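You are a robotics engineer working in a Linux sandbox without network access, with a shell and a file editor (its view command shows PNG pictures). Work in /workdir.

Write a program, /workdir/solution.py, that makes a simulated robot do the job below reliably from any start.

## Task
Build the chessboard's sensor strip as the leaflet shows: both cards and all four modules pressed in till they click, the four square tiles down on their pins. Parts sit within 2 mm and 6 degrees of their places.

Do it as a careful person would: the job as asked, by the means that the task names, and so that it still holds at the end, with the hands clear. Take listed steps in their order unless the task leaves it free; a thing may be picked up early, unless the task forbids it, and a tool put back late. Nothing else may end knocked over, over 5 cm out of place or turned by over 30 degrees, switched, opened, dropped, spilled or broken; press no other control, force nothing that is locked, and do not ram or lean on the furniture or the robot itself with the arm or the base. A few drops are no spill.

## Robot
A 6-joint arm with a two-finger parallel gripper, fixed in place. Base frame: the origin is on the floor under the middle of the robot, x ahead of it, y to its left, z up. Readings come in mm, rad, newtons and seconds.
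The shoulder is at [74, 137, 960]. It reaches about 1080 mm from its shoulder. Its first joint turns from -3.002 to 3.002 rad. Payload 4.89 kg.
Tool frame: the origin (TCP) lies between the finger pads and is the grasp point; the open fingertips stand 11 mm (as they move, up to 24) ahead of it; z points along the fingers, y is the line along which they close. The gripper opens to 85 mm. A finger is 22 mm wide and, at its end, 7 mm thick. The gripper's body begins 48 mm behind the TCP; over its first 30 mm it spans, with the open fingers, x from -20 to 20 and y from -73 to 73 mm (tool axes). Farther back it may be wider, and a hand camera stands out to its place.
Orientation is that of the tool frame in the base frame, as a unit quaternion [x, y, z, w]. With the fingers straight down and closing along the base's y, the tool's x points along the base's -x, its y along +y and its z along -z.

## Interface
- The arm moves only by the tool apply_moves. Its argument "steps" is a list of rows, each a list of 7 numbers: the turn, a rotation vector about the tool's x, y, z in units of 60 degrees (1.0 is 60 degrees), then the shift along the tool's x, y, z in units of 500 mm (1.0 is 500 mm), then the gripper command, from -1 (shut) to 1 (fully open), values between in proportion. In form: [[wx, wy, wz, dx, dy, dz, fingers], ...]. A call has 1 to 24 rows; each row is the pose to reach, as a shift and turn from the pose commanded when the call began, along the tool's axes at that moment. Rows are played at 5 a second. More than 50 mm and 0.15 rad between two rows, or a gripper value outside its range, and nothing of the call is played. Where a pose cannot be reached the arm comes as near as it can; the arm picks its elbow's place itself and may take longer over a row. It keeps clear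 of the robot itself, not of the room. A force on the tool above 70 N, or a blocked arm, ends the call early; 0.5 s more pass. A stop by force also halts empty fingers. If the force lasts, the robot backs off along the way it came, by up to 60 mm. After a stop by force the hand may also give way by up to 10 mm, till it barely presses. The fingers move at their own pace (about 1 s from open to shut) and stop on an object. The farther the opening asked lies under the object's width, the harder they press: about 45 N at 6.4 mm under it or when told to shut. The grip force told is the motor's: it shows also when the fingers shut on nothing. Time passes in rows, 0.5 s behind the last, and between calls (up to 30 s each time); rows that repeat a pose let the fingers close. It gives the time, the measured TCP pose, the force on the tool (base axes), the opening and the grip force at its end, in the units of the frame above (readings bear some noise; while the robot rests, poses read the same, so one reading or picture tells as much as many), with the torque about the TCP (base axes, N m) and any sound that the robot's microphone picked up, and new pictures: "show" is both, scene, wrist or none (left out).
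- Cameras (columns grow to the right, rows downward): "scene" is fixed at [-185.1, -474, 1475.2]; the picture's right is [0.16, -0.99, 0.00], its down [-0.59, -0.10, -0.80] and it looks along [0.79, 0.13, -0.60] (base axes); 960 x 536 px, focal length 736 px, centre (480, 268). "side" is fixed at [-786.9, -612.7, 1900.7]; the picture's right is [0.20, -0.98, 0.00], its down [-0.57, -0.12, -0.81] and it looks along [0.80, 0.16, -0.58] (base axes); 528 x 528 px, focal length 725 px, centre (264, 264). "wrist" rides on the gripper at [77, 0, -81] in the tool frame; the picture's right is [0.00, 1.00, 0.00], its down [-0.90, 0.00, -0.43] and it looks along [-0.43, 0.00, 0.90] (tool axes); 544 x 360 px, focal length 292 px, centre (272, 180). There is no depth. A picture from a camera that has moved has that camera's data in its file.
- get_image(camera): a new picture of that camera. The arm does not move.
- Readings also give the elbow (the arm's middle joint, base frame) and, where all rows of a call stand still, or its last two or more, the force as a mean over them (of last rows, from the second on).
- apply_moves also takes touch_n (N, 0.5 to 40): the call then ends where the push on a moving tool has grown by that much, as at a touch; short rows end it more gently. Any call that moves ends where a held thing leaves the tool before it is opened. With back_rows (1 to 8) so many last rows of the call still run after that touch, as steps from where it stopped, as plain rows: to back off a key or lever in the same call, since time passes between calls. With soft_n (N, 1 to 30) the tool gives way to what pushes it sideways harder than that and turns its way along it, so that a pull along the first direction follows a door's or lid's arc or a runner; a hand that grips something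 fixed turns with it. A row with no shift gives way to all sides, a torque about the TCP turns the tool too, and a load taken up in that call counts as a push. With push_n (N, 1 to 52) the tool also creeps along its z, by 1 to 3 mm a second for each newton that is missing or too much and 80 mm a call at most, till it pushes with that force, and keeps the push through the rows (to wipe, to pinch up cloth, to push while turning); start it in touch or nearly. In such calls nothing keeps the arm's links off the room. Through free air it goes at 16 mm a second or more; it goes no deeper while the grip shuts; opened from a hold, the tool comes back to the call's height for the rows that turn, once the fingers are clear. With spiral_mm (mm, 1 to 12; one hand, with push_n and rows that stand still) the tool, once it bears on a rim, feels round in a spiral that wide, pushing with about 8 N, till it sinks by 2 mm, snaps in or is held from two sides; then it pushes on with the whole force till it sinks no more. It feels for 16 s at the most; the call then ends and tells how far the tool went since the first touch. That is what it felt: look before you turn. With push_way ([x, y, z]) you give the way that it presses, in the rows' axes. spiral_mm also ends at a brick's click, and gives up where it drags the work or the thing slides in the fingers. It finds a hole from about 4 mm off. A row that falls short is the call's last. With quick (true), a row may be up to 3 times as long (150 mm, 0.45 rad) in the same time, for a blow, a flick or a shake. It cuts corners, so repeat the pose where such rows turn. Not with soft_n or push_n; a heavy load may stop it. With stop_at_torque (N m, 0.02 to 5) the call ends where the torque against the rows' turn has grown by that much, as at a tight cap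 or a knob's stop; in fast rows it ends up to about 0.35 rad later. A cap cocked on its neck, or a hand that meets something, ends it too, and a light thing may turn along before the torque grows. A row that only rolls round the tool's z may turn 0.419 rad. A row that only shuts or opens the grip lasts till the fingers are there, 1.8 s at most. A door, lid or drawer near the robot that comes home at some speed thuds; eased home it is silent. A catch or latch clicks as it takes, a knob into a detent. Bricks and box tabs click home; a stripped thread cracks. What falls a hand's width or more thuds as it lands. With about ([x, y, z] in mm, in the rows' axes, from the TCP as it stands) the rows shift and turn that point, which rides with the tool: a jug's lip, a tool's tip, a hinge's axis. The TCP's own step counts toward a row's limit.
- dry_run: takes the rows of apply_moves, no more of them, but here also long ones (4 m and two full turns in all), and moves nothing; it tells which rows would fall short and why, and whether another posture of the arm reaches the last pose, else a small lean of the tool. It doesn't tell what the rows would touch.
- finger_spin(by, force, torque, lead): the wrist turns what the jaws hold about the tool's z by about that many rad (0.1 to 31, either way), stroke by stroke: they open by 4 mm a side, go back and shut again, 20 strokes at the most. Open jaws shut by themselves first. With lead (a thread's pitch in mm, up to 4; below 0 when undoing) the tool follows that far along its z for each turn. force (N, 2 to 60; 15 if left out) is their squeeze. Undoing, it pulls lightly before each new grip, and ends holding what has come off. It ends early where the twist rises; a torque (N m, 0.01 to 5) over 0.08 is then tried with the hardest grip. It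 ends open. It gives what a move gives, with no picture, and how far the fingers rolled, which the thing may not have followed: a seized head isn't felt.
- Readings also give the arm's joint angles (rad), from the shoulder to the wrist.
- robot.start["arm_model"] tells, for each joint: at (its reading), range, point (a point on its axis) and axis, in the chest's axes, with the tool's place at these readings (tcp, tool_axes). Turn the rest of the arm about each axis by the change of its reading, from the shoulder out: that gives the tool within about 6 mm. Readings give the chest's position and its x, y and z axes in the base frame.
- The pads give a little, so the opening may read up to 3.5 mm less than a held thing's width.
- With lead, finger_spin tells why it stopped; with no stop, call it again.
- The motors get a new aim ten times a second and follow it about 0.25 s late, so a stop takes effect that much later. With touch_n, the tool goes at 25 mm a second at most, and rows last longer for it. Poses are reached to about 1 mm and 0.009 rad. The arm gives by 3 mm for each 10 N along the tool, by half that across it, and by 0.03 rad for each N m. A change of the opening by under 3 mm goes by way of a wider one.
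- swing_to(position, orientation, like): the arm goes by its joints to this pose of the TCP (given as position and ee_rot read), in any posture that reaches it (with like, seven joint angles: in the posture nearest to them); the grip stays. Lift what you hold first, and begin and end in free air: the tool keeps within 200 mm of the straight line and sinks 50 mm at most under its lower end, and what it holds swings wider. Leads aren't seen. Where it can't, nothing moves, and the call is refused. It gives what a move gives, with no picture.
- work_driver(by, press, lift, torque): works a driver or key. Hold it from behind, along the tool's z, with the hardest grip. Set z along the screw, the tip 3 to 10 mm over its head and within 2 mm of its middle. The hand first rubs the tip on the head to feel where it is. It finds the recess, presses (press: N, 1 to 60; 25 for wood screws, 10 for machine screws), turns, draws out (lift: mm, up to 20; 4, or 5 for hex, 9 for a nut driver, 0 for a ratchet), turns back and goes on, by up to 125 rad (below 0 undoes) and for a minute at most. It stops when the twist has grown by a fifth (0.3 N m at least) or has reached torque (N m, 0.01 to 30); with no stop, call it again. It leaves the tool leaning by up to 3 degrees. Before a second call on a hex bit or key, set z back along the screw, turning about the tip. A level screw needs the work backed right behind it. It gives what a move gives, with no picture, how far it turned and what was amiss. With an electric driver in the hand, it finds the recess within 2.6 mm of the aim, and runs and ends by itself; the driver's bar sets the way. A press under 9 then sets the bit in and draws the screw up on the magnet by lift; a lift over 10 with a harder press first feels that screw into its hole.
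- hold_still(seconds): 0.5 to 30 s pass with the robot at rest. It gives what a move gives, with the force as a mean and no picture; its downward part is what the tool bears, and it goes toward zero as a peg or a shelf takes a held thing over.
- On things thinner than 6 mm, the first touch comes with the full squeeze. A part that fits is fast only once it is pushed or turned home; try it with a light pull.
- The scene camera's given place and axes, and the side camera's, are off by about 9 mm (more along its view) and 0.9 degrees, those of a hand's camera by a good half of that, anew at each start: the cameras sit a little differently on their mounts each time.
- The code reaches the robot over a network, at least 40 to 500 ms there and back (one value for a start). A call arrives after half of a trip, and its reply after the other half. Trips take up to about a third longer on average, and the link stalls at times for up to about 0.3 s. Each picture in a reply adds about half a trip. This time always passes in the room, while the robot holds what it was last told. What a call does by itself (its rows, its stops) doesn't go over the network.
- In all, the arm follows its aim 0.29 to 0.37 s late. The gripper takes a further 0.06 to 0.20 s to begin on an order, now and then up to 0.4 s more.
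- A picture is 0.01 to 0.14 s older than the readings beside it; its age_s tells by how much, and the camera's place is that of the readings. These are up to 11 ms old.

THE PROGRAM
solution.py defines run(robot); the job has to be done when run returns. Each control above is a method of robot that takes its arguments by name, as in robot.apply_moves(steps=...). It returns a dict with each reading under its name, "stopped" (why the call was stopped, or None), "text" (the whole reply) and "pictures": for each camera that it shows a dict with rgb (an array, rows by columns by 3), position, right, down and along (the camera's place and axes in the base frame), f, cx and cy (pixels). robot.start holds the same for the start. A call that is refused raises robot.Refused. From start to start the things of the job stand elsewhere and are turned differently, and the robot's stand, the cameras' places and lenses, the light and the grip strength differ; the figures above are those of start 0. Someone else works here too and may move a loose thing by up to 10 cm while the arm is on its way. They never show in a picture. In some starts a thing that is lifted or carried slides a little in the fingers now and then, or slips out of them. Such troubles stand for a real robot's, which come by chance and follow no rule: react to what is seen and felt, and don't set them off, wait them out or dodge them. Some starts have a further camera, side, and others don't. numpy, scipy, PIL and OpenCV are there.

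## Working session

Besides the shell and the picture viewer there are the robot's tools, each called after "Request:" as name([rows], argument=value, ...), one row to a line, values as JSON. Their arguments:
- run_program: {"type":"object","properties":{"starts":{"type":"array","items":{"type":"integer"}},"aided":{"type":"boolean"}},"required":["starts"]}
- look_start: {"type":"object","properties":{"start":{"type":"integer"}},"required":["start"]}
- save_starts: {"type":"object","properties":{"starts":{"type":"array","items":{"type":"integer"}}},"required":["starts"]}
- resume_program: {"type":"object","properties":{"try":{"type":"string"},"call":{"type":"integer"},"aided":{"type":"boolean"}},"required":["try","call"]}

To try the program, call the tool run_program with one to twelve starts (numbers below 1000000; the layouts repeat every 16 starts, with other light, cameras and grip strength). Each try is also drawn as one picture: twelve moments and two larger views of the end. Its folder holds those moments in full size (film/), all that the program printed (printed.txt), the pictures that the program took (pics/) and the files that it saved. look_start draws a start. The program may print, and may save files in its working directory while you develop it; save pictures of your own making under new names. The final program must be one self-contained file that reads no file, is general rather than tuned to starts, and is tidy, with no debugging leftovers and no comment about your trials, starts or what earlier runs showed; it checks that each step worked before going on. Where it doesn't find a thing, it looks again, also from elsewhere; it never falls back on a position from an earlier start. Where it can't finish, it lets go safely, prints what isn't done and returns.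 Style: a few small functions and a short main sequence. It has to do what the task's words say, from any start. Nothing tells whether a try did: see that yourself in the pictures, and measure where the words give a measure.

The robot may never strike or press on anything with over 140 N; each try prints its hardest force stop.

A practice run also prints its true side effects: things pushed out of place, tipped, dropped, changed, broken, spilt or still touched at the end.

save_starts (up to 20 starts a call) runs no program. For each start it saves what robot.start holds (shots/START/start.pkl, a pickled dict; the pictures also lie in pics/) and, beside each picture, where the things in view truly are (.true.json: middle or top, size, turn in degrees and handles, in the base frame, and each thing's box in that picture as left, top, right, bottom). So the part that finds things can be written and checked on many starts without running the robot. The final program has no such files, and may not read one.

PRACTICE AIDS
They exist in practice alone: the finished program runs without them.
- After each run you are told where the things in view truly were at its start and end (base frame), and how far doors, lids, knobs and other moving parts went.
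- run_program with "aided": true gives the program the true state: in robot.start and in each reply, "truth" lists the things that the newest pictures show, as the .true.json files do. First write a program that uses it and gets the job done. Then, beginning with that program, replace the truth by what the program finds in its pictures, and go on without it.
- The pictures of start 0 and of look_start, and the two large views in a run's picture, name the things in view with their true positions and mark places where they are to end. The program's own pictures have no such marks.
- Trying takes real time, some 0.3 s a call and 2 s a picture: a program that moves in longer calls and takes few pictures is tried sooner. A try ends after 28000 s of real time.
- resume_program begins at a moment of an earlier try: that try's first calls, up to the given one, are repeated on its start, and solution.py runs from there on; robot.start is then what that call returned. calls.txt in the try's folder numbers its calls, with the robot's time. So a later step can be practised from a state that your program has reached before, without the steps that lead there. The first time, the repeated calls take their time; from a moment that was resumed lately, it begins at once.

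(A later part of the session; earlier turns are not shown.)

```bash
cd /workdir; cat dev/job.py
```

```text
# ---------------------------------------------------------------- the job

def in_pads(error):
    """What the pads leave of a small error in the tool's frame: they centre and square the part."""
    return nudge(six_of(error) * (1, 0, 1, 0, 1, 0))


def take(hand, bench, part, views, plan):
    """Grip the part; gives its pose in the tool's frame. A grip that fails stays noted as a bad one."""
    kind = part.kind
    bench.bad_grips.append(part.place @ plan.grip)
    hand.travel(backed(part.place @ plan.grip, BACK_OFF), plan.opening, show="wrist")
    clues = bench.clues()
    if clues.likeness(kind, part.place[None])[0] < 0.25:
        raise Trouble("it has been moved")
    target = settle(views + [clues.view], kind, part.place)[0] @ plan.grip
    bumped = hand.feel(target, 5, 5.0) and gap(hand.now, target)[0] > 3
    if not bumped:
        hand.grip(max(plan.width - plan.slack - 6.5, 0))
    if bumped or not holds(hand, plan):
        let_go(hand, plan.opening)
        raise Trouble("a finger met something" if bumped else "the fingers missed it")
    bench.bad_grips.pop()
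    bench.loose.remove(part)
    bench.handled = True
    return in_pads(inv(hand.now) @ target) @ inv(plan.grip)


def holds(hand, plan):
    return abs(hand.opening - plan.width) < plan.slack


def check_hold(hand, plan):
    if not holds(hand, plan):
        raise Trouble("it slipped out of the fingers")


def see_in_hand(hand, bench, kind, held):
    """The part's pose in the tool's frame by the newest picture: it may have slid up or down between the pads."""
    clues, place, across = bench.clues(), hand.now @ held, hand.now[:3, 1]
    upward = unit(EZ - across * across[2])
    pivot = pose(carry(place, kind.middle), np.c_[np.cross(across, upward), across, upward])

    def fit(slide, leeway):
        def slid(six):
            return pivot @ pose((0, 0, slide)) @ nudge(six) @ inv(pivot) @ place

        sigmas = np.r_[0.25, 0.4, 0.3 * leeway, np.radians((0.3, 0.4 * leeway, 0.3))]
        six, shares = adjust([clues.view], kind.shape, lambda view, x: slid(x), sigmas, (3, 2, 2, 1.5))
        return slid(six * (0, 0, 1, 0, 1, 0)), clues.likeness(kind, slid(six)[None])[0] + shares[0]

    moved, score = max((fit(slide, 4) for slide in range(-14, 9, 2)), key=lambda pair: pair[1])
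    shift, degrees = gap(moved, place)
    return inv(hand.now) @ moved if score > fit(0, 1)[1] + 0.15 and (shift > 2 or degrees > 3) else held


def let_go(hand, opening):
    hand.grip(opening)
    hand.line(backed(hand.aim, BACK_OFF), step=8, show="wrist")


def set_down(hand, bench, kind, held, plan):
    """Leave the held part on a free place of the board."""
    hand.travel(raised(plan.goal @ inv(held), 30), show="wrist")
    held = see_in_hand(hand, bench, kind, held)
    hand.line(raised(plan.goal @ inv(held), 9))
    hand.feel(raised(plan.goal @ inv(held), -8), 2.5)
    check_hold(hand, plan)
    bench.loose.append(Part(kind, hand.now @ held))
    let_go(hand, plan.opening)


def push_home(hand, kind, held, seat):
    """Lower the held part into its seat and press; gives whether it is deep enough to be let go.

    The beeper is only set into its socket's mouth: once free, it turns itself square."""
    def height():
        return (hand.now @ held)[2, 3] - seat[2, 3]

    latched = hand.latched
    hand.line(raised(seat @ inv(held), 16 if kind.flat else 12))
    hand.feel(raised(seat @ inv(held), 3.5 if kind.round else -6), 3)
    if kind.round or height() > 14:
        return height() < BLADE + 2.5
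    newtons, deep = (8, 4) if kind.flat else (16, 3.5)
    if hand.latched <= latched:
        hand.press(newtons, 8)
    if hand.latched <= latched and height() > deep:
        hand.press(newtons, 1, spiral_mm=3.5)
    return hand.latched > latched or height() < deep


def insert(hand, bench, kind, held, plan, seat):
    """Bring the held part into its seat and let go."""
    seat = min((seat, seat @ turn(EZ, 180)), key=lambda s: gap(bench.carrier @ s, plan.goal)[1])
    for _ in range(4):
        hand.travel(raised(bench.carrier @ seat @ inv(held), 34), show="wrist")
        check_hold(hand, plan)
        held = see_in_hand(hand, bench, kind, held)
        if not bench.track_carrier(solids_at(kind.shape, hand.now @ held)):
            bench.refind_carrier()
            continue
        if clearance((bench.carrier @ seat @ inv(held))[None], plan.width, bench.obstacles())[0] < -1:
            break
        deep = push_home(hand, kind, held, bench.carrier @ seat)
        check_hold(hand, plan)
        if deep:
            return let_go(hand, plan.opening)
        hand.rise(20)
    raise Trouble("it would not go in")


def put_aside(hand, bench, kind, held, plan):
    """Leave a part that could not be put in on the board."""
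    places, obstacles = resting_places(bench, Part(kind, hand.now @ held), [plan.goal]), bench.obstacles()
    tools = places @ inv(held)
    costs = effort(hand, tools, obstacles) + crowding(tools, plan.width, plan.opening, obstacles)
    set_down(hand, bench, kind, held, plan._replace(goal=places[costs.argmin()]))


def move(hand, bench, part, views, plan, seat):
    """Carry a part to its seat or its resting place, as planned."""
    held, shift = take(hand, bench, part, views, plan), way_out(bench, part)
    try:
        if shift is not None:
            hand.line(pose(shift) @ hand.aim, step=5)
        if plan.final:
            insert(hand, bench, part.kind, held, plan, seat)
        else:
            set_down(hand, bench, part.kind, held, plan)
    except Trouble:
        if holds(hand, plan) and hand.asked < plan.width:
            put_aside(hand, bench, part.kind, held, plan)
        raise


def make_room(hand, bench, part, daring):
    """Carry a close neighbour of a part that cannot be gripped to a free place."""
    others = sorted((other for other in bench.loose if other is not part), key=lambda other: gap(other.place, part.place)[0])
    for other in [other for other in others if gap(other.place, part.place)[0] < 110]:
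        other, views = bench.examine(other)
        plan = choose_plan(hand, bench, other, None, daring)
        if plan:
            return move(hand, bench, other, views, plan, None)
    raise Trouble("the fingers find no room round it")


def sits_in(part, seat):
    """Whether a part is in its seat, or a press from above would bring it there."""
    offset = carry(inv(seat), part.place[:3, 3])
    turned = min(gap(part.place, seat @ turn(EZ, half))[1] for half in (0, 180))
    return np.linalg.norm(offset[:2]) < 2.5 and offset[2] < 4 and (angle(part.place[:3, 2], EZ) if part.kind.round else turned) < 7


def press_on_top(hand, kind, seat, latches):
    """Press a part in its seat with the shut fingertips, harder unless so many latches are shut; gives whether it is down."""
    tools = np.array([seat @ pose((0, 0, kind.crown + tip_ahead(0))) @ down(yaw) for yaw in (0, 180)])
    tool = tools[np.argmin(hand.strain(tools) + [gap(hand.now, t)[1] / 180 for t in tools])]
    hand.rise(25)
    hand.travel(raised(tool, 12), 0)
    hand.feel(raised(tool, -3), 3)
    hand.press(8 if kind.flat else 20, 8)
    if hand.latched < latches:
        hand.press(40, 10)
    height = hand.now[2, 3] - tool[2, 3]
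    hand.rise(10)
    return height < (2.5 if hand.latched >= latches else 1.2)


def seen_seated(bench, kind, seat):
    """Whether the newest picture shows the part in its seat, and not standing above it."""
    if not bench.track_carrier(solids_at(kind.shape, bench.carrier @ seat)):
        bench.refind_carrier()
        return False
    marks = bench.clues().likeness(kind, np.array([raised(bench.carrier @ seat, by) for by in (0, 1.5, 7, 9)]))
    return marks[:2].max() > max(0.35, marks[2:].max())


def attempt(hand, bench, kind, seat, number):
    """One go at a step: bring a part of that kind into its seat, or into a better position for that."""
    parts = sorted((part for part in bench.loose if part.kind is kind), key=lambda part: -part.score)
    if not parts:
        raise Trouble("none is to be seen")
    at_seat = [part for part in parts if gap(part.place, bench.carrier @ seat)[0] < 30]
    part, views = bench.examine((at_seat or parts[number // 2 % len(parts):])[0])
    latches = len(bench.plugs()) + (not kind.flat)
    if sits_in(part, bench.carrier @ seat) and press_on_top(hand, kind, bench.carrier @ seat, latches):
        bench.loose.remove(part)
        return True
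    plan = choose_plan(hand, bench, part, bench.carrier @ seat, number)
    if plan is None:
        make_room(hand, bench, part, number)
        return False
    move(hand, bench, part, views, plan, seat)
    if not plan.final:
        return False
    if seen_seated(bench, kind, seat) and (kind.flat or press_on_top(hand, kind, bench.carrier @ seat, latches)):
        return True
    bench.loose.append(Part(kind, bench.carrier @ seat))
    return False


def secure(hand, bench):
    """If fewer latches were heard to shut than plugs are in, press each plug that is still uncovered."""
    plugs = bench.plugs()
    for kind, seat in plugs:
        if hand.latched < len(plugs) and (kind is not CARD or len(plugs) == len(bench.done)):
            press_on_top(hand, kind, bench.carrier @ seat, len(plugs))
    hand.latched = len(plugs)


def get_clear(hand):
    """Lower whatever is still in the fingers till it rests, let go of it, and rise."""
    if hand.opening > hand.asked + 4 and hand.reply["finger_force"] > 10:
        hand.feel(raised(hand.aim, -250), 3, 5.0)
        hand.grip(hand.opening + 10)
    hand.rise(40)


def do_step(hand, bench, kind, seat):
    """Try a step till it has worked; after any trouble, look over the table anew."""
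    troubled = False
    for number in range(12):
        try:
            if troubled:
                get_clear(hand)
                bench.refind_carrier()
            if troubled or bench.board is None:
                bench.survey()
            troubled = False
            if attempt(hand, bench, kind, seat, number):
                bench.done.append((kind, seat))
                return True
        except (Trouble, hand.robot.Refused) as trouble:
            print(f"{kind.name}: {trouble}")
            troubled = True
    return False


def run(robot):
    hand, left = Hand(robot), list(STEPS)
    try:
        bench = Bench(hand)
        for _ in range(len(STEPS) + 4):
            if not left or not do_step(hand, bench, *left[0]):
                break
            secure(hand, bench)
            left = left[1:] or bench.inspect()
    except (Trouble, robot.Refused) as trouble:
        print(trouble)
    get_clear(hand)
    hand.rise(80)
    print("not done: " + ", ".join(kind.name for kind, _ in left) if left else "the sensor strip is built")
```

```bash
cd /workdir; cat dev/vision.py dev/find.py
```

```text
# ---------------------------------------------------------------- fitting shapes to pictures

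class View:
    """One picture with its camera; mount is the hand camera's offset from its given place, hiders are solids in the way."""

    def __init__(self, reply, name="wrist", mount=np.eye(4), hiders=()):
        p, self.hiders = reply["pictures"][name], hiders
        self.rgb, self.focal, self.middle = p["rgb"].astype(np.float32), p["f"], np.array([p["cx"], p["cy"]]) - 0.5
        self.given = pose(p["position"], Rotation.from_matrix(np.array([p["right"], p["down"], p["along"]]).T).as_matrix())
        self.camera = self.given @ mount
        self.tool = pose(reply["position"], Rotation.from_quat(reply["ee_rot"]).as_matrix())
        self.fingers = [(self.tool, solid) for solid in finger_solids(reply["opening"])]
        self.size = np.array(self.rgb.shape[1::-1])

    def pixels(self, local):
        """Pixels of points in the camera's frame."""
        return self.middle + self.focal * local[..., :2] / np.maximum(local[..., 2:], 1)

    def project(self, points):
        return self.pixels(carry(inv(self.camera), points))

    def on_level(self, pixels, z):
        """Where the rays through these pixels meet the height z."""
        rays = np.c_[(np.atleast_2d(pixels) - self.middle) / self.focal, np.ones(len(np.atleast_2d(pixels)))]
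        rays = rays @ self.camera[:3, :3].T
        return self.camera[:3, 3] + rays * ((z - self.camera[2, 3]) / np.minimum(rays[:, 2:], -0.05))

    def shows(self, points, hiders=(), border=4):
        """Which points lie in the picture, hidden neither by the fingers nor by the hiders."""
        at = self.project(points)
        seen = np.all((at > border) & (at < self.size - 1 - border), -1)
        for place, solid in self.fingers + list(hiders):
            back = inv(place)
            seen &= ~blocked([solid], carry(back, self.camera[:3, 3]), carry(back, points))
        return seen

    def colours(self, pixels):
        grid = pixels.reshape(len(pixels), -1, 2).astype(np.float32)
        taken = cv2.remap(self.rgb, grid[..., 0], grid[..., 1], cv2.INTER_CUBIC, borderMode=cv2.BORDER_REPLICATE)
        return taken.reshape(*pixels.shape[:-1], 3)


def solids_at(shape, place):
    return [(place, solid) for solid in shape.solids]


def find_edges(view, shape, place, reach):
    """For each visible edge point: the point, the picture's edge within reach pixels, its normal and its strength."""
    seen = facing_edges(shape, carry(inv(place), view.camera[:3, 3]))
    seen[seen] = view.shows(carry(place, shape.at[seen]), view.hiders, reach + 3)
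    points = shape.at[seen]
    if not len(points):
        return points, np.zeros((0, 2)), np.zeros((0, 2)), np.zeros(0)
    at = view.project(carry(place, points))
    along = unit(view.project(carry(place, points + 0.1 * shape.along[seen])) - at)
    normal = np.c_[-along[:, 1], along[:, 0]]
    lighter = np.sign(np.sum((view.project(carry(place, points + 0.1 * shape.bright[seen])) - at) * normal, 1))[:, None]
    steps = np.arange(-reach - 1.5, reach + 1.6, 0.5)
    across = at[:, None] + steps[:, None] * normal[:, None]
    profile = sum(view.colours(across + k * along[:, None]) for k in (-1, 0, 1)) / 3
    change, steps = profile[:, 3:] - profile[:, :-3], (steps[3:] + steps[:-3]) / 2
    size = np.where(lighter == 0, np.linalg.norm(change, axis=2), np.maximum(change.sum(2) * lighter, 0) / 1.73)
    peaks = (size[:, 1:-1] >= size[:, :-2]) & (size[:, 1:-1] > size[:, 2:])
    rows = np.arange(len(at))
    best = 1 + np.argmax(peaks * np.sqrt(size[:, 1:-1]) * np.exp(-(steps[1:-1] / reach) ** 2), 1)
    before, top, after = (size[rows, best + k] for k in (-1, 0, 1))
    offset = steps[best] + 0.25 * np.clip((before - after) / (before - 2 * top + after - 1e-6), -1, 1)
    strength = peaks[rows, best - 1] * np.clip((top - 4) / (6 + 0.15 * profile[rows, best + 1].mean(1)), 0, 1)
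    return points, at + offset[:, None] * normal, normal, strength


def adjust(views, shape, place_in, sigmas, reaches):
    """Fit numbers (0 give or take sigmas) so that the shape at place_in(view, numbers) meets the pictures' edges.

    Gives the numbers and, for each view, the share of the shape's edge points that found an edge."""
    sigmas = np.asarray(sigmas, float)
    x, shares = np.zeros(len(sigmas)), []
    for reach in reaches:
        found = [find_edges(v, shape, place_in(v, x * sigmas), reach) for v in views]
        strength = np.concatenate([f[3] for f in found])

        def misses(y):
            return [np.sum((v.project(carry(place_in(v, y * sigmas), points)) - at) * normal, 1)
                    for v, (points, at, normal, _) in zip(views, found)]

        miss = np.concatenate(misses(x))
        slopes = np.stack([np.concatenate(misses(x + 1e-3 * e)) - miss for e in np.eye(len(x))], 1) / 1e-3
        change = np.zeros(len(x))
        for width in (reach, reach / 2, reach / 3, reach / 4):
            weight = strength / (1 + ((miss + slopes @ change) / width) ** 2) ** 2 / (0.5 * reach) ** 2
            change = np.linalg.solve((slopes.T * weight) @ slopes + np.eye(len(x)), -(slopes.T * weight) @ miss - x)
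        x = x + change
        shares = [np.sum(f[3] * np.exp(-(m / 0.8) ** 2)) / max(len(m), 20) for f, m in zip(found, misses(x))]
    return x * sigmas, np.array(shares)


def refine(views, shape, place, shift=5.0, degrees=8.0, reaches=(3, 3, 2, 2, 1.5)):
    """The pose near place that fits the edges best; shift and degrees say how far off it may be, per axis."""
    sigmas = np.r_[np.broadcast_to(shift, 3), np.radians(np.broadcast_to(degrees, 3))]
    six, shares = adjust(views, shape, lambda view, x: place @ nudge(x), sigmas, reaches)
    return place @ nudge(six), shares


def fit_widely(view, shape, place, shift):
    """Fit a level shape that may be this far off, trying ever other starting points; gives its pose and share."""
    best = place, 0.0
    for offset in sorted(itertools.product((0, -shift, shift), repeat=3), key=np.linalg.norm):
        fit, shares = refine([view], shape, place @ pose(offset), 8, (1, 1, 2), (12, 8, 8, 5, 3, 2))
        best = max(best, (fit, shares[0]), key=lambda pair: pair[1])
        if best[1] > 0.75:
            break
    return best


def calibrate(views, shape, place):
    """The hand camera's offset and the carrier's level pose, from views taken with the hand turned differently."""
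    def place_in(view, x):
        return view.camera @ inv(view.given @ nudge(x[6:])) @ place @ nudge(x[:6])

    own = [(view, *fit_widely(view, shape, place, 14)) for view in views]
    sigmas = np.array([15, 15, 15, 3e-4, 3e-4, 0.05, 6, 6, 10, 0.02, 0.02, 0.02])
    corners = np.array([(x, y, 15.0) for x in (-150, 150) for y in (-45, 45)])

    def apart(x):
        gaps = [share ** 3 * (carry(place_in(view, x * sigmas), corners) - carry(fit, corners)) for view, fit, share in own]
        return np.r_[np.ravel(gaps), 0.3 * x]

    first = least_squares(apart, np.zeros(12), loss="soft_l1").x * sigmas
    more, shares = adjust(views, shape, lambda view, x: place_in(view, first + x), sigmas, (3, 2, 2, 1.5))
    return nudge((first + more)[6:]), place @ nudge((first + more)[:6]), shares
# ---------------------------------------------------------------- finding parts

# Typical shades as (log red over green, log blue over green, brightness), with the board's grey as white.
SHADES = {
    "board": ((0, 0, 0.95), (0, 0, 1.6)),
    "table": ((-0.2, 0.16, 1.1), (-0.19, 0.17, 0.7)),
    "deck": ((-0.55, -0.38, 0.95), (-0.45, -0.32, 0.6)),
    "red": ((0.9, -0.07, 1.1), (0.55, -0.05, 1.2), (0.65, -0.03, 0.6)),
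    "blue": ((-0.25, 0.42, 1.0), (-0.16, 0.35, 0.5), (-0.08, 0.29, 1.1)),
    "green": ((-0.4, -0.42, 1.3), (-0.35, -0.34, 0.8), (-0.3, -0.26, 0.4)),
    "orange": ((0.58, -0.5, 1.45), (0.52, -0.36, 0.85), (0.44, -0.24, 0.45)),
    "brown": ((0.3, -0.23, 0.8), (0.25, -0.15, 0.45)),
    "cream": ((0.12, -0.26, 1.5), (0.12, -0.24, 0.9)),
    "black": ((0, 0.02, 0.25), (0, 0, 0.42), (0, 0, 0.66)),
}
DIRECTIONS = 8


def shade_gaps(logs, fingers):
    """For each name in SHADES, how far each pixel is from its nearest shade; brightness counts against the surroundings."""
    light = logs.max(2)
    coarse = np.uint8(np.clip(60 * np.where(fingers, np.median(light), light)[::4, ::4] + 180, 0, 255))
    light = light - (cv2.resize(np.float32(cv2.medianBlur(coarse, 41)), light.shape[::-1]) - 180) / 60
    warm, cool = logs[..., 0] - logs[..., 1], logs[..., 2] - logs[..., 1]
    return {name: np.sqrt(np.min([(warm - r) ** 2 + (cool - b) ** 2 + (0.25 * (light - np.float32(np.log(level)))) ** 2
                                  for r, b, level in shades], 0)) for name, shades in SHADES.items()}


class Clues:
    """A view as maps from -1 to 1: how much each pixel looks like each paint, and like an edge of each direction."""

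    def __init__(self, view, white, carrier):
        self.view = view
        logs = np.log(cv2.GaussianBlur(np.float32(view.rgb / white), (0, 0), 0.7) + 0.06)
        self.fingers, self.bright = self.mask(view.fingers), logs.min(2) > -0.1
        gaps = shade_gaps(logs, self.fingers)
        gaps["deck"][~self.mask([(carrier, CARRIER.solids[0])])] = 9
        self.shades = np.argmin(list(gaps.values()), 0)
        ground = np.min([gaps[name] for name in ("board", "table", "deck")], 0)
        coloured = np.min([gaps[paint] for paint in PAINTS[:6]], 0)
        maps = [np.clip((np.minimum(ground, coloured + 0.08) - gaps[paint]) / 0.1, -1, 1) for paint in PAINTS[:7]]
        maps += [np.clip((ground - np.minimum(coloured, gaps["black"])) / 0.2, -0.3, 0.5)]
        dx, dy = (cv2.Sobel(logs, cv2.CV_32F, *order, scale=1 / 8) for order in ((1, 0), (0, 1)))
        angles = np.float32(np.arange(DIRECTIONS) * np.pi / DIRECTIONS)
        across = [np.linalg.norm(dy * np.cos(a) - dx * np.sin(a), axis=2) for a in angles]
        maps += [np.clip((across[k] - across[k - DIRECTIONS // 2] - 0.015) / 0.08, 0, 1) - 0.2 for k in range(DIRECTIONS)]
        self.maps = np.float32([cv2.GaussianBlur(m, (0, 0), 0.9) for m in maps])
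        self.maps[:, self.fingers] = self.maps[:, [0, -1]] = self.maps[:, :, [0, -1]] = 0

    def shaded(self, *names):
        return np.isin(self.shades, [list(SHADES).index(name) for name in names])

    def mask(self, solids, grow=0.0):
        """The pixels that these placed solids cover."""
        covered = np.zeros(self.view.size[::-1], np.uint8)
        for place, (middle, half, _) in solids:
            corners = carry(inv(self.view.camera) @ place, middle + (half + grow) * CORNERS)
            if corners[:, 2].max() > 10:
                cv2.fillConvexPoly(covered, cv2.convexHull(np.int32(np.round(self.view.pixels(corners)))), 1)
        return covered > 0

    def ignore(self, solids):
        """What these solids cover speaks for no part."""
        covered = self.mask(solids, 0.5)
        self.maps[:, covered] = np.minimum(self.maps[:, covered], 0)

    def explain(self, parts):
        """The paints and edges of known parts speak for no further one; another may lie on top of them, or behind."""
        for part in parts:
            shape, covered = part.kind.shape, self.mask(part.solids, 0.5)
            if covered.any():
                lines, eye = np.zeros(covered.shape, np.uint8), carry(inv(part.place), self.view.camera[:3, 3])
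                for at in self.view.project(carry(part.place, shape.at[facing_edges(shape, eye)])):
                    cv2.circle(lines, (int(round(at[0])), int(round(at[1]))), 3, 1, -1)
                for k, layer in enumerate(self.maps):
                    own = lines[covered] > 0 if k >= len(PAINTS) else k in shape.paints
                    layer[covered] = np.where(own, 0, np.maximum(layer[covered], 0))

    def likeness(self, kind, poses):
        """How well the picture shows the part at each of these poses: about 1 for a match."""
        local = np.float32(inv(self.view.camera) @ poses)
        eye = -np.einsum("nji,nj->ni", local[:, :3, :3], local[:, :3, 3])
        sight = sight_number(unit(eye - kind.middle))
        points = (local[:, :3, :3].reshape(-1, 3) @ kind.probes.T).reshape(len(poses), 3, -1) + local[:, :3, 3:]
        scale = np.float32(self.view.focal) / np.maximum(points[:, 2], 1)
        x, y = points[:, 0] * scale, points[:, 1] * scale
        spots, edges = len(kind.spot_paints), kind.edge_weights.shape[1]
        run = [c[:, -edges:] - c[:, spots:-edges] for c in (y, x)]
        direction = np.int32(np.arctan2(*run) * np.float32(DIRECTIONS / np.pi) + np.float32(DIRECTIONS + 0.5)) % DIRECTIONS
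        column, row = (np.int32(np.clip(c[:, :-edges] + np.float32(mid + 0.5), 0, size - 1))
                       for c, mid, size in zip((x, y), self.view.middle, self.view.size))
        cell, page = row * int(self.view.size[0]) + column, self.maps[0].size
        skin = self.maps.take(cell[:, :spots] + np.int32(kind.spot_paints * page)) * kind.spot_weights[sight]
        lines = self.maps.take(cell[:, spots:] + (direction + len(PAINTS)) * page) * kind.edge_weights[sight]
        return 0.6 * skin.sum(1) + 1.2 * lines.sum(1)


class Part:
    """A part at a place."""

    def __init__(self, kind, place, score=0.0):
        self.kind, self.place, self.score, self.turn_known = kind, place, score, True
        self.middle, self.solids = carry(place, kind.middle), solids_at(kind.shape, place)


POSSIBLE, LIKELY, SURE = 0.8, 1.1, 1.55
CHANCE = np.random.default_rng(1)


def likeness(clues, kind, poses):
    return np.mean([c.likeness(kind, poses) for c in clues], 0)


def shaken(kind, poses, shifts, spins):
    """Poses shifted, and turned about the part's middle, in the base frame."""
    middles = placed(poses, kind.middle[None])[:, 0]
    out = poses.copy()
    out[:, :3, :3] = Rotation.from_rotvec(spins).as_matrix() @ poses[:, :3, :3]
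    out[:, :3, 3] = middles + shifts - out[:, :3, :3] @ kind.middle
    return out


def distinct(kind, poses, scores, count, apart):
    """The best poses, no two of them alike; a half turn about the part's z changes nothing."""
    middles, keep = placed(poses, kind.middle[None])[:, 0], []
    for k in np.argsort(-scores)[:20 * count]:
        twist = np.abs(np.sum(poses[keep, :3, 0] * poses[k, :3, 0], 1))
        lean = np.sum(poses[keep, :3, 2] * poses[k, :3, 2], 1)
        turned = np.arccos(np.clip(np.minimum(twist, np.abs(lean) if kind.flat else lean), -1, 1))
        if len(keep) < count and np.all(np.linalg.norm(middles[keep] - middles[k], axis=1) + 20 * turned > apart):
            keep.append(k)
    return poses[keep], scores[keep]


def climb(clues, kind, poses, vary, count=40):
    """Improve the best of many poses by ever smaller random changes; gives the few best that differ."""
    poses, scores = distinct(kind, poses, likeness(clues, kind, poses), count, 6)
    for scale in np.geomspace(1, 0.1, 14):
        brood = 700 // len(poses)
        tried = vary(np.repeat(poses, brood, 0), scale)
        marks = likeness(clues, kind, tried).reshape(-1, brood)
        better, best = marks.max(1) > scores, marks.argmax(1) + brood * np.arange(len(poses))
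        poses[better], scores[better] = tried[best[better]], marks.max(1)[better]
        poses, scores = distinct(kind, poses, scores, max(5, int(count * scale)), 4)
    return poses, scores


def dropped(kind, poses, supports):
    """The poses raised or lowered till the part touches what lies under it."""
    poses = poses.copy()
    poses[:, 2, 3] += rise_needed(supports, placed(poses, kind.corners)).max(1)
    return poses


def rise_needed(supports, points):
    """How far each point lies under the top of the highest support at its place."""
    top = np.full(points.shape[:-1], -1e3)
    low, high = points.reshape(-1, 3).min(0), points.reshape(-1, 3).max(0)
    for place, (middle, half, _) in supports:
        centre, span = carry(place, middle), np.abs(place[:3, :3]) @ half
        if np.all(centre[:2] - span[:2] < high[:2]) and np.all(centre[:2] + span[:2] > low[:2]):
            under = np.all(np.abs((points[..., :2] - centre[:2]) @ place[:2, :2]) < half[:2] - 0.5, -1)
            top[under] = np.maximum(top[under], centre[2] + span[2])
    return top - points[..., 2]


def search(clues, kind, middles, supports=None):
    """The likeliest ways for a part to lie with its middle near these points; without supports it may be at any height."""
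    def lowered(poses):
        return poses if supports is None else dropped(kind, poses, supports)

    def vary(poses, scale):
        n = len(poses)
        spins = CHANCE.normal(0, scale * min(0.35, 6 / kind.radius), (n, 3))
        spins[:, :2] *= CHANCE.random((n, 1)) < 0.5
        spins += poses[:, :3, 0] * CHANCE.normal(0, 0.3 * scale, (n, 1)) * (CHANCE.random((n, 1)) < 0.3)
        spins += poses[:, :3, 2] * CHANCE.normal(0, 1.2 * scale, (n, 1)) * (CHANCE.random((n, 1)) < 0.3 * kind.round)
        return lowered(shaken(kind, poses, CHANCE.normal(0, 3.5 * scale, (n, 3)), spins))

    count = len(middles)
    faces = np.array([np.eye(4)] * 4 + [turn(EX, 33), turn(EX, 90), turn(EX, 90), turn(EX, 180), turn(EY, 90)])
    poses = faces[CHANCE.integers(1 if kind.flat else len(faces), size=count)]
    poses[:, :3, 3] = middles - poses[:, :3, :3] @ kind.middle
    poses = shaken(kind, poses, 0, CHANCE.normal(0, 0.33 if supports else 0.6, (count, 3)) * (CHANCE.random((count, 1)) < 0.5))
    poses = shaken(kind, poses, 0, CHANCE.uniform(0, 2 * np.pi, (count, 1)) * EZ)
    return list(climb(clues, kind, lowered(poses), vary)[0][:4])


def fitted(clues, kind, guess):
    """The part near a guess, with a score that tells how well the pictures bear it out."""
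    place, share = settle([c.view for c in clues], kind, guess)
    return Part(kind, place, likeness(clues, kind, place[None])[0] + share)


def locate(clues, kind, near, within, supports, heights=None):
    """The part as it lies near a point; where heights are given it may also be caught up at any of them."""
    middles = near + CHANCE.normal(0, within / 2, (4000, 3))
    guesses = search(clues, kind, middles, supports)
    if heights is not None:
        ray = clues[0].view.camera[:3, 3] - near
        guesses += search(clues, kind, middles + np.outer(CHANCE.uniform(*heights, len(middles)) - near[2], ray / ray[2]))
    found = [fitted(clues, kind, guess) for guess in guesses]
    for part in found:
        part.score -= 0.05 * np.clip(abs(rise_needed(supports, carry(part.place, kind.corners)).max()) - 1.5, 0, 4)
    return max(found, key=lambda part: part.score)


def settle(views, kind, guess):
    """Fit a part's edges; one that stands nearly level is taken as level."""
    spin = 0.01 if kind.round and guess[2, 2] > 0.95 else 4
    place, shares = refine(views, kind.shape, guess, 1.5, (4, 4, spin))
    if kind.flat and place[2, 2] < 0:
        place = place @ pose(2 * kind.middle) @ turn(EY, 180)
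    if angle(place[:3, 2], EZ) < (1.5 if kind.flat else 3):
        level = pose(place[:3, 3]) @ turn(EZ, bearing(place[:3, 0]))
        place, shares = refine(views, kind.shape, level, 1.5, (0.01, 0.01, spin), (2, 1.5))
    return place, shares.mean()


def blade_turn(views, near):
    """The turn of a standing beeper's blade, from the dark patch under its disc in low views, and the evidence."""
    floor = np.array([(x, y, 0.3) for x in spread(-14, 14, 0.4) for y in spread(-14, 14, 0.4)])
    blade, disc = (3.2 * EZ, np.array([6.4, 1.8, 3.5]), False), (BEEPER.middle, BEEPER.half + 0.5, True)
    turns, evidence = np.arange(0, 180, 2), np.zeros(90)
    for view in views:
        place = refine([view], BEEPER.shape, near, 1.0, 0.01, (3, 2, 2, 1.5))[0]
        eye = carry(inv(place), view.camera[:3, 3])
        points = floor[~blocked([disc], eye, floor) & view.shows(carry(place, floor))]
        hidden = np.array([blocked([blade], carry(turn(EZ, -t), eye), carry(turn(EZ, -t), points), 0) for t in turns])
        under = hidden.any(0)
        if under.sum() > 50:
            hidden, blue = hidden[:, under], view.colours(view.project(carry(place, points[under])))[:, 2]
            blue = np.minimum(blue, np.percentile(blue, 75))
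            evidence -= unit(hidden - hidden.mean(1, keepdims=True)) @ unit(blue - blue.mean()) * np.sqrt(under.sum() / 1000)
    return turns[evidence.argmax()], evidence.max()


# ---------------------------------------------------------------- finding the carrier, the board and what stands round them

def rectangle(points):
    """The least rectangle round points: its level pose, x along the longer side, and its two lengths."""
    middle, sides, degrees = cv2.minAreaRect(np.float32(points[:, :2]))
    return pose((*middle, points[:, 2].mean())) @ turn(EZ, degrees + 90 * (sides[1] > sides[0])), sorted(sides)[::-1]


def patches(mask, closing=1, opening=1):
    """The connected patches of a mask, the largest first."""
    for step, size in ((cv2.MORPH_CLOSE, closing), (cv2.MORPH_OPEN, opening)):
        mask = cv2.morphologyEx(np.uint8(mask), step, np.ones((size, size), np.uint8))
    labels, count = ndimage.label(mask)
    return [labels == k + 1 for k in np.argsort(-np.bincount(labels.ravel(), minlength=count + 1)[1:])[:4]]


def spot_carrier(view):
    """The carrier's rough pose, either way round, from its green deck; the deck's known length gives the range."""
    logs = np.log(cv2.GaussianBlur(view.rgb, (0, 0), 1) + 8)
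    eye = view.camera[:3, 3]
    for patch in patches(logs[..., 1] - logs[..., ::2].max(2) > 0.16, 5, 5):
        deck, (length, width) = rectangle(view.on_level(np.argwhere(patch)[:, ::-1], eye[2] - 300))
        if patch.sum() > 2000 and 2.7 < length / width < 4.4:
            return pose(eye + (deck[:3, 3] - eye) * 352 / length - 15.5 * EZ, deck[:3, :3])
    return None


def top_view(clues, cells, test):
    """Which of these points most of the pictures that show them show as passing the test."""
    votes = np.zeros(cells.shape[:-1])
    for c in clues:
        at = np.float32(c.view.project(cells))
        votes += cv2.remap(np.float32(np.where(c.fingers, 0, 2 * test(c) - 1)), at[..., 0], at[..., 1], cv2.INTER_NEAREST)
    return votes > 0


def ground_cells(near):
    """A level grid of points that covers the table round this pose."""
    return carry(near, np.stack(np.meshgrid(np.arange(-620, 620, 3.0), np.arange(-306, 375, 3.0), 0.0), -1)[:, :, 0])


def find_board(clues, carrier):
    """The pose of the grey board that the carrier lies on."""
    cells = ground_cells(carrier)
    for patch in patches(top_view(clues, cells, lambda c: c.shaded("board", "black")), 1, 13)[:1]:
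        board = rectangle(cells[patch])[0]
        board = max((board, board @ turn(EZ, 180)), key=lambda b: b[:3, 0] @ carrier[:3, 0])
        board, shares = refine([c.view for c in clues], BOARD, board, (10, 10, 0.01), (0.01, 0.01, 2), (10, 8, 5, 3, 2))
        if shares.mean() > 0.25:
            return board
    raise Trouble("the board was not found")


def find_table(clues, board):
    """The table's outline."""
    cells = ground_cells(raised(board, -BOARD_THICK))
    table = [cells[patch] for patch in patches(top_view(clues, cells, lambda c: c.shaded("table")), 1, 7)]
    corners = carry(board, BOARD.solids[0][1] * CORNERS)
    return cv2.convexHull(np.float32(np.vstack(table + [corners])[:, :2]))


def find_tall_things(clues, board):
    """Obstacles for the dishes beside the board and for the leaflet that leans behind it."""
    cells = ground_cells(raised(board, -BOARD_THICK))
    local, tall = carry(inv(board), cells), []
    beside, behind = np.abs(local[..., 0]) > 390, local[..., 1] > 170
    for patch in patches((beside | behind) & top_view(clues, cells, lambda c: c.shaded("orange", "red", "brown")), 3, 9):
        if patch.sum() > 450 and abs(local[patch][:, 0].mean()) > 400:
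            low, high = local[patch].min(0) - (12, 12, 0), local[patch].max(0) + (12, 12, 48)
            tall.append((board, ((low + high) / 2, (high - low) / 2, False)))
    for patch in patches(behind & ~beside & top_view(clues, cells, lambda c: c.bright & c.shaded("board", "cream")), 9, 3)[:1]:
        x, y, _ = local[patch.argmax(0), np.arange(patch.shape[1])][patch.any(0)].T
        slope, offset = least_squares(lambda line: np.polyval(line, x) - y, (0, np.median(y)), loss="cauchy").x
        foot = pose((x.mean(), slope * x.mean() + offset, -BOARD_THICK)) @ turn(EZ, bearing((1, slope)))
        tall.append((board @ foot @ turn(EX, -27), (np.array([0, 18, 150]), np.array([225, 20, 150]), False)))
    return tall


def best_showing(clues, point, count=3):
    """The pictures that show a point and what lies round it, those that have it nearest their middle first."""
    around = point + 14 * CORNERS * (1, 1, 0)
    ranked = sorted(clues, key=lambda c: np.linalg.norm(c.view.project(point) - c.view.middle) + 1e3 * np.mean(~c.view.shows(around)))
    return ranked[:1] + [c for c in ranked[1:count] if c.view.shows(around).all()]


def standing_out(clues, kind, paint, height):
    """Yields points where a patch of paint as big as the part stands out from its surroundings, the clearest first."""
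    heats = []
    for c in clues:
        scale = c.view.focal / (c.view.camera[2, 3] - height)
        small, big = (int(size * scale) | 1 for size in (1.3 * kind.half[:2].min(), 4 * kind.radius))
        odds = np.maximum(c.maps[paint], 0)
        heats.append(cv2.blur(odds, (small, small)) - cv2.blur(odds, (big, big)))
    for _ in range(60):
        best = np.argmax([heat.max() for heat in heats])
        if heats[best].max() < 0.1:
            return
        point = clues[best].view.on_level(np.unravel_index(heats[best].argmax(), heats[best].shape)[::-1], height)[0]
        yield point
        for c, heat in zip(clues, heats):
            heat[c.mask([(pose(point), (0, np.array([17, 17, 12]), False))])] = 0
```

```bash
cd /workdir; cat dev/bench.py; cat dev/dbg.py; cat dev/t_short.py; cat dev/mk.sh
```

```text
# ---------------------------------------------------------------- what is known of the work place

NARROW = 12.0


def look_from(hand, tools, costs, opening=None):
    """Go to the cheapest of these tool poses that the arm gets to and take a picture; gives that pose's number."""
    for k in [k for k in np.argsort(costs)[:12] if np.isfinite(costs[k])]:
        if hand.can_visit(tools[k]):
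            hand.travel(tools[k], opening, show="wrist")
            return k
    return None


def look_at(hand, point, yaw, tilt, away, opening=None):
    """Take a picture of a point, as nearly as the arm allows from the side and tilt asked; gives whether it could."""
    changes = np.array(list(itertools.product(range(-180, 180, 15), range(-20, 51, 10))))
    tools = np.array([looking(point, yaw + a, tilt + b, away) for a, b in changes])
    return look_from(hand, tools, np.abs(changes) @ (0.04, 0.05) + 0.3 * hand.strain(tools), opening) is not None


def sight_carrier(hand, rough, mount, halves):
    """Look down on where the carrier roughly is, perhaps turned by one of halves (degrees); gives its pose or None."""
    sides = bearing(rough[:3, 0]) + np.array([-90, 90])
    yaw = sides[hand.strain(np.array([looking(rough[:3, 3], side, -5, 400) for side in sides])).argmin()]
    if not look_at(hand, rough[:3, 3], yaw, -5, 400):
        return None
    view, guesses = View(hand.reply, mount=mount), [rough]
    spotted = spot_carrier(view)
    if spotted is not None:
        guesses += [spotted @ turn(EZ, half + 180 * (spotted[:3, 0] @ rough[:3, 0] < 0)) for half in halves]
    fits = [refine([view], CARRIER, guess, 6, (0.01, 0.01, 2), (5, 4, 3, 2, 1.5)) for guess in guesses]
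    place, shares = max(fits, key=lambda fit: fit[1][0])
    return place if shares[0] > 0.4 else None


def first_guesses(hand):
    """Yields rough poses of the carrier: from the fixed cameras, then from the hand's camera all round the robot."""
    for name in ("scene", "side"):
        if name in hand.robot.start["pictures"]:
            yield spot_carrier(View(hand.robot.start, name))
    for degrees in (-45, -20, -70, 10, 40, 70) * 2:
        if look_at(hand, carry(pose(hand.shoulder) @ turn(EZ, degrees), np.array([620, 0, -200])), degrees + 180, -5, 480):
            yield spot_carrier(View(hand.reply))


def measure_carrier(hand):
    """The hand camera's true mount, the carrier's pose, and the board's grey as that camera shows it."""
    for rough in first_guesses(hand):
        in_reach = rough is not None and abs(rough[2, 3] - hand.shoulder[2]) < 330
        rough = sight_carrier(hand, rough, np.eye(4), (0, 180)) if in_reach else None
        if rough is None:
            continue
        hand.ceiling, views = rough[2, 3] + PIN_TOP + 20, []
        for x, yaw, tilt in ((-90, 180, 0), (-60, 270, 22), (60, 270, -22), (90, 0, 0)):
            if look_at(hand, carry(rough, np.array([x, 0, 20])), bearing(rough[:3, 0]) + yaw, tilt, 195, OPEN):
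                views.append(View(hand.reply))
        mount, carrier, shares = calibrate(views, CARRIER, rough) if len(views) > 2 else (None, None, [0])
        if min(shares) > 0.55:
            board = carry(carrier, np.array([(x, y, 0) for x in range(-200, 200, 5) for y in (-100, -85, 85)]))
            greys = [v.colours(v.project(board[v.shows(board)])) for v in views]
            return mount, carrier, np.median(np.vstack(greys), 0)
    raise Trouble("the carrier was not found")


class Bench:
    """The carrier, what stands round it, the parts that lie loose and the steps that are done."""

    def __init__(self, hand):
        self.hand, self.board, self.surveys, self.handled = hand, None, 0, False
        self.loose, self.done, self.phantoms, self.bad_grips = [], [], [], []
        self.mount, self.carrier, self.white = measure_carrier(hand)

    def clues(self):
        """The newest picture; what is built already is explained."""
        clues = Clues(View(self.hand.reply, mount=self.mount, hiders=self.roof()), self.white, self.carrier)
        clues.explain(Part(kind, self.carrier @ seat) for kind, seat in self.done)
        return clues

    def built(self):
        return [solid for kind, seat in self.done for solid in solids_at(kind.shape, self.carrier @ seat)]

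    def roof(self):
        return [solid for kind, seat in self.done if kind.flat for solid in solids_at(kind.shape, self.carrier @ seat)]

    def plugs(self):
        return [(kind, seat) for kind, seat in self.done if not kind.flat]

    def supports(self):
        table = (self.board, ((-BOARD_THICK - 30) * EZ, np.array([900, 900, 30]), False))
        return [table] + solids_at(BOARD, self.board) + solids_at(CARRIER, self.carrier) + self.built()

    def obstacles(self, but=None):
        return self.supports() + self.hand.tall + [solid for part in self.loose if part is not but for solid in part.solids]

    def survey(self):
        """Look over the whole table, each time from other places, and note where the loose parts lie."""
        middle = self.carrier @ pose((0, -40, 0)) if self.board is None else self.board
        shift, clues = CHANCE.uniform(-40, 40, 2) * (self.surveys > 0), []
        for x, y in ((330, 100), (330, -90), (110, -90), (110, 100), (-110, 100), (-110, -90), (-330, -90), (-330, 100)):
            if look_at(self.hand, carry(middle, np.r_[shift * (1, 0.5) + (x, y), 0]), bearing(middle[:3, 0]) - 90, -15, 335, NARROW):
                clues.append(self.clues())
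        self.surveys += 1
        if self.board is None:
            self.board = find_board(clues, self.carrier)
            self.table, self.hand.tall = find_table(clues, self.board), find_tall_things(clues, self.board)
        for c in clues:
            c.ignore(self.hand.tall)
        known, self.loose = self.loose, []
        for part in known:
            seeing = best_showing(clues, part.middle)
            if likeness(seeing, part.kind, part.place[None])[0] > 0.7:
                self.note(part, clues)
        for kind in KINDS:
            had = [k for k, _ in self.done] + [part.kind for part in self.loose]
            for _ in range([k for k, _ in STEPS].count(kind) - had.count(kind)):
                self.note(self.seek(kind, clues), clues)

    def note(self, part, clues):
        if part:
            self.loose.append(part)
            for c in clues:
                c.explain([part])

    def over_carrier(self, point, margin=0):
        return bool(np.all(np.abs(carry(inv(self.carrier), point)[:2]) < np.add((180, 50), margin)))

    def locate(self, clues, kind, near, within):
        heights = self.carrier[2, 3] + np.array([15, 60]) if self.handled and self.over_carrier(near, 25) else None
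        return locate(clues, kind, near, within, self.supports(), heights)

    def seek(self, kind, clues):
        """The likeliest part of a kind in the pictures, if any; the deck's print and earlier mistakes count against one."""
        spots = [list(filter(self.on_table, standing_out(clues, kind, paint, self.board[2, 3] + 7))) for paint in kind.paints]
        tried = []
        for over, points in itertools.product((False, True), spots):
            for near in [point for point in points if self.over_carrier(point) == over][:6]:
                part = self.locate(best_showing(clues, near), kind, near, 0.7 * kind.radius + 5)
                part.score -= 0.2 * self.over_carrier(part.middle)
                tried += [part] * bool(part.score > POSSIBLE)
                part.score -= 0.3 * sum(p.kind is kind and np.linalg.norm(p.middle - part.middle) < 20 for p in self.phantoms)
                if part.score > SURE:
                    return part
        return max(tried, key=lambda part: part.score, default=None)

    def on_table(self, point):
        return cv2.pointPolygonTest(self.table, (float(point[0]), float(point[1])), False) >= 0

    def close_views(self, part, count, tilt, away, below=0.0):
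        """Pictures of a part from different sides, past whatever could hide it."""
        obstacles = self.obstacles(but=part)
        yaws, tilts, aways = np.array(list(itertools.product(range(0, 360, 15), range(-50, 51, 4), away + np.array([0, 40, 90])))).T
        tools = np.array([looking(part.middle, *choice, below) for choice in zip(yaws, tilts, aways)])
        sight = part.middle + (placed(tools, CAMERA_AT[None]) - part.middle) * np.linspace(0.15, 0.6, 12)[:, None]
        costs = np.abs(tilts - tilt) / 12 + (aways - away) / 30 + 0.5 * self.hand.strain(tools, obstacles)
        costs += np.where(clearance(tools, OPEN, obstacles) > 6, CHANCE.uniform(0, 0.2, len(tools)), np.inf)
        costs += 5 * (distance(obstacles, sight).min(1) < 5)
        clues = []
        for _ in range(count):
            k = look_from(self.hand, tools, costs, OPEN)
            if k is not None:
                clues.append(self.clues())
                costs += 3 * np.cos(np.radians(yaws - yaws[k])) ** 4
        return clues

    def examine(self, rough):
        """Look closely at a loose part; gives it as it lies now, with the pictures taken."""
        kind, clues = rough.kind, self.close_views(rough, 2, 14, 170)
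        if not clues:
            raise Trouble("the hand's camera cannot be brought to it")
        for c in clues:
            c.explain(other for other in self.loose if other is not rough)
        found = [fitted(clues, kind, rough.place)] + [self.locate(clues, kind, rough.middle, within) for within in (7, 16)]
        found += [fitted(clues, kind, p.place @ turn(EZ, 90)) for p in found if kind.flat]
        part = max(found, key=lambda p: p.score)
        if part.score < LIKELY or min(c.likeness(kind, part.place[None])[0] for c in clues) < 0.35:
            self.loose.remove(rough)
            self.phantoms.append(rough)
            raise Trouble("it is not where it was seen")
        self.loose[self.loose.index(rough)] = part
        if kind.round and part.place[2, 2] > 0.99 and self.over_carrier(part.middle):
            part.turn_known = False
        elif kind.round and part.place[2, 2] > 0.99:
            degrees, evidence = blade_turn([c.view for c in self.close_views(part, 3, 38, 140, 12)], part.place)
            part.place, part.turn_known = part.place @ turn(EZ, degrees), bool(evidence > 0.6)
        return part, [c.view for c in clues]

    def track_carrier(self, hiders):
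        """Bring the carrier's pose up to date from the newest picture; gives whether that shows it."""
        view = View(self.hand.reply, mount=self.mount, hiders=hiders + self.built())
        fit, shares = refine([view], CARRIER, self.carrier, (3, 3, 0.01), (0.01, 0.01, 0.7), (6, 4, 3, 2, 1.5))
        if shares[0] > 0.45:
            self.carrier = fit
        return shares[0] > 0.45

    def refind_carrier(self):
        """The carrier lies loose on the board, so it may have been pushed."""
        found = sight_carrier(self.hand, self.carrier, self.mount, (0,))
        if found is None:
            raise Trouble("the carrier is not where it was")
        self.carrier = raised(found, self.carrier[2, 3] - found[2, 3])
        self.track_carrier([])

    def inspect(self):
        """Look over the finished strip, whose cards lie under the tiles; gives the steps that have to be done again."""
        steps, marks = self.done, np.zeros(len(self.done))
        for x in (-70, 120):
            look_at(self.hand, carry(self.carrier, np.array([x, 0, 30])), bearing(self.carrier[:3, 0]) - 90, 5, 200, OPEN)
            self.track_carrier([])
            clues = Clues(View(self.hand.reply, mount=self.mount), self.white, self.carrier)
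            marks = np.maximum(marks, [kind is CARD or clues.likeness(kind, (self.carrier @ seat)[None])[0] for kind, seat in steps])
        self.done = [step for step, mark in zip(steps, marks) if mark > 0.35]
        return [step for step, mark in zip(steps, marks) if mark <= 0.35]
# ======== development only
import pickle, time, traceback
np.set_printoptions(suppress=True, precision=1, linewidth=200)
LOG, STATE, HELD = [], {}, []
_out = open("dbg.txt", "w")
def D(*a):
    h = STATE.get('hand'); print(f"[{STATE.get('n',0)} {h.reply['clock'] if h else 0:.0f}]", *a, file=_out, flush=True)
def deg6(p): return six_of(p) * [1, 1, 1, 57.3, 57.3, 57.3]
def terr(kind, P):
    T = [q for q in STATE.get('truth', []) if q['name'] == kind.name]
    if not T: return ''
    lo, hi = kind.corners.min(0), kind.corners.max(0); c = carry(P, (lo + hi) / 2)
    q = min(T, key=lambda q: np.linalg.norm(c - q['centre']))
    return 'ERR', np.r_[c - q['centre'], (bearing(P[:3, 0]) - q['yaw'] + 90) % 180 - 90, angle(P[:3, 2], EZ) - q['tilt']], q['tilt']
class Spy:
    def __init__(s, r): s.r, s.start, s.Refused = r, r.start, r.Refused
    def __getattr__(s, n):
        f = getattr(s.r, n)
        def g(**k):
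            out = f(**k); STATE['n'] = STATE.get('n', 0) + 1
            if out.get('pictures'):
                if 'truth' in out: STATE['truth'] = out['truth']
                LOG.append((STATE['n'], STATE.get('tag'), {**out, 'pictures': {c: {**p, 'rgb': cv2.imencode('.png', p['rgb'])[1]} for c, p in out['pictures'].items()}}))
            if n == 'dry_run' and 'would fall short' in out: D('  dry', out['text'][:170])
            if n == 'apply_moves':
                if out['stopped'] and 'as much as was asked' not in out['stopped']: D('  STOP', out['stopped'][:90])
                if out.get('heard'): D('  heard', out['heard'])
                if 'spiral_mm' in k: D('  spiral', [l[:80] for l in out['text'].split('\n') if l.startswith('the tool went')])
            return out
        return g
def wrap(owner, name, after):
    f = owner[name] if isinstance(owner, dict) else getattr(owner, name)
    def g(*a, **k):
        old, STATE['tag'] = STATE.get('tag'), name; t = time.process_time()
        try: r = f(*a, **k)
        finally: STATE['tag'] = old
        STATE['dt'] = round(time.process_time() - t, 1); after(r, *a); return r
    owner.__setitem__(name, g) if isinstance(owner, dict) else setattr(owner, name, g)
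G_ = globals()
wrap(G_, 'calibrate', lambda r, *a: D('cal', deg6(r[0]), r[1][:3, 3], np.round(r[2] * 100)))
wrap(Bench, 'survey', lambda r, b: (STATE.update(bench=b), D('survey', STATE['dt'], len(b.hand.tall), ' '.join('%s:%.1f(%d,%d,%d)' % (p.kind.name[:3], p.score, *carry(inv(b.board), p.middle)) for p in b.loose))))
wrap(Bench, 'examine', lambda r, b, p: D('== examine', p.kind.name, round(r[0].score, 2), np.round(carry(inv(b.board), r[0].middle)), 'tilt', round(angle(r[0].place[:3, 2], EZ)), *terr(p.kind, r[0].place)))
wrap(G_, 'blade_turn', lambda r, v, p: D('  blade', r[0], round(r[1], 2), [int(90 - angle(x.camera[:3, 3] - p[:3, 3], EZ)) for x in v]))
wrap(G_, 'choose_plan', lambda r, h, b, p, *a: D('  plan NONE', STATE['dt']) if r is None else D('  plan', STATE['dt'], 'final' if r.final else 'rest', 'w', round(r.width), round(r.opening), 'lean', round(lean(p.place @ r.grip)), round(lean(r.goal @ r.grip)), 'tip', carry(r.grip, tip_ahead(r.width) * EZ)))
wrap(G_, 'take', lambda r, h, b, p, v, plan: D('  took', h.opening, deg6(r @ plan.grip)))
wrap(G_, 'see_in_hand', lambda r, h, b, k, held: (HELD.append((STATE['n'], k.name, held, r)), D)[1]('  in hand', carry(r, k.middle) - carry(held, k.middle), round(deg6(r @ inv(held))[4], 1), *terr(k, h.now @ r)))
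_tc = Bench.track_carrier
def tc(b, hid):
    old = b.carrier; r = _tc(b, hid); D('  carrier', r, deg6(inv(old) @ b.carrier)[[0, 1, 5]].round(2).tolist()); return r
Bench.track_carrier = tc
def st(n):
    def f(r, h, *a):
        s = STATE.get('seat'); D('   ', n, a[-1] if n == 'press' and len(a) == 1 else a[0] if n == 'press' else r, '' if s is None else deg6(inv(s[1]) @ h.now @ s[0]), h.reply['contact_force'])
    return f
wrap(Hand, 'feel', st('feel')); wrap(Hand, 'press', st('press'))
_ph = push_home
def push_home(hand, kind, held, seat):
    STATE['seat'] = (held, seat)
    try: return _ph(hand, kind, held, seat)
    finally: STATE['seat'] = None
_pt = press_on_top
def press_on_top(hand, kind, seat, n):
    STATE['seat'] = (inv(pose((0, 0, kind.crown + tip_ahead(0))) @ down(0)), seat)
    try: r = _pt(hand, kind, seat, n)
    finally: STATE['seat'] = None
    D('  on top', r, kind.name, hand.latched); return r
_ss = seen_seated
def seen_seated(b, kind, seat):
    r = _ss(b, kind, seat); D('  seated', r, (100 * b.clues().likeness(kind, np.array([raised(b.carrier @ seat, by) for by in (0, 1.5, 7, 9)]))).round(), *terr(kind, b.carrier @ seat)); return r
wrap(Bench, 'inspect', lambda r, b: D('  inspect', [k.name for k, _ in r]))
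_rc = Bench.refind_carrier
def rc(b):
    old = b.carrier; _rc(b); D('  refound', deg6(inv(old) @ b.carrier)[[0, 1, 5]].round(2).tolist(), refine([View(b.hand.reply, mount=b.mount)], CARRIER, b.carrier)[1] * 100)
Bench.refind_carrier = rc
SAG = []
wrap(Hand, 'follow', lambda r, h, *a: SAG.append(np.r_[h.now[:3, 3] - h.aim[:3, 3], deg6(inv(h.aim) @ h.now)[3:]]))
_hi = Hand.__init__
def hi(h, r): _hi(h, r); STATE['hand'] = h
Hand.__init__ = hi
_ti = Trouble.__init__
Trouble.__init__ = lambda s, *a: (_ti(s, *a), D('TROUBLE', *a))[0]
_run = run
def run(robot):
    try: _run(Spy(robot))
    except Exception as e: D(traceback.format_exc()[-900:]); print("CRASH", repr(e))
    finally:
        if SAG: D('sag', (10 * np.mean(SAG, 0)), 10 * np.std(SAG, 0), 'cpu', round(time.process_time()))
        b = STATE.get('bench')
        pickle.dump((LOG, b and dict(mount=b.mount, white=b.white, carrier=b.carrier, board=b.board, tall=b.hand.tall, table=b.table, held=HELD)), open('log.pkl', 'wb'))
from lib import *
L,b=run_log('025_start45'); B=fake_bench(b); print([(n,t) for n,t,r in L if 38<=n<=48])
ns=[n for n,t,r in L if n<=43][-2:]; C=clues_of(B,L,ns); p=B.locate(C,CARD,carry(B.board,np.array([348,-183,-4.])),7); B.loose=[p]
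r=choose_plan(B.hand,B,p,B.carrier@STEPS[0][1],0)
start=C[-1].view.tool; R=B.hand.route(start,backed(p.place@r.grip,BACK_OFF))
st,sw,ro,_=posture(np.array([start]+R),B.hand.shoulder)
for t,a,s,o in zip([start]+R,st,sw,ro): print(t[:3,3].round(),round(lean(t)),round(a),round(s),round(o))
for n,t,rr in L:
    if 44<=n<=46: print(n,rr['text'][:900])
#!/bin/bash
cd /workdir/dev; : > ../solution.py
for f in "$@"; do cat $f.py >> ../solution.py; printf '\n\n' >> ../solution.py; done
python - <<'P'
s=open('/workdir/solution.py').read().rstrip('\n')+'\n'
open('/workdir/solution.py','w').write(s)
P
```

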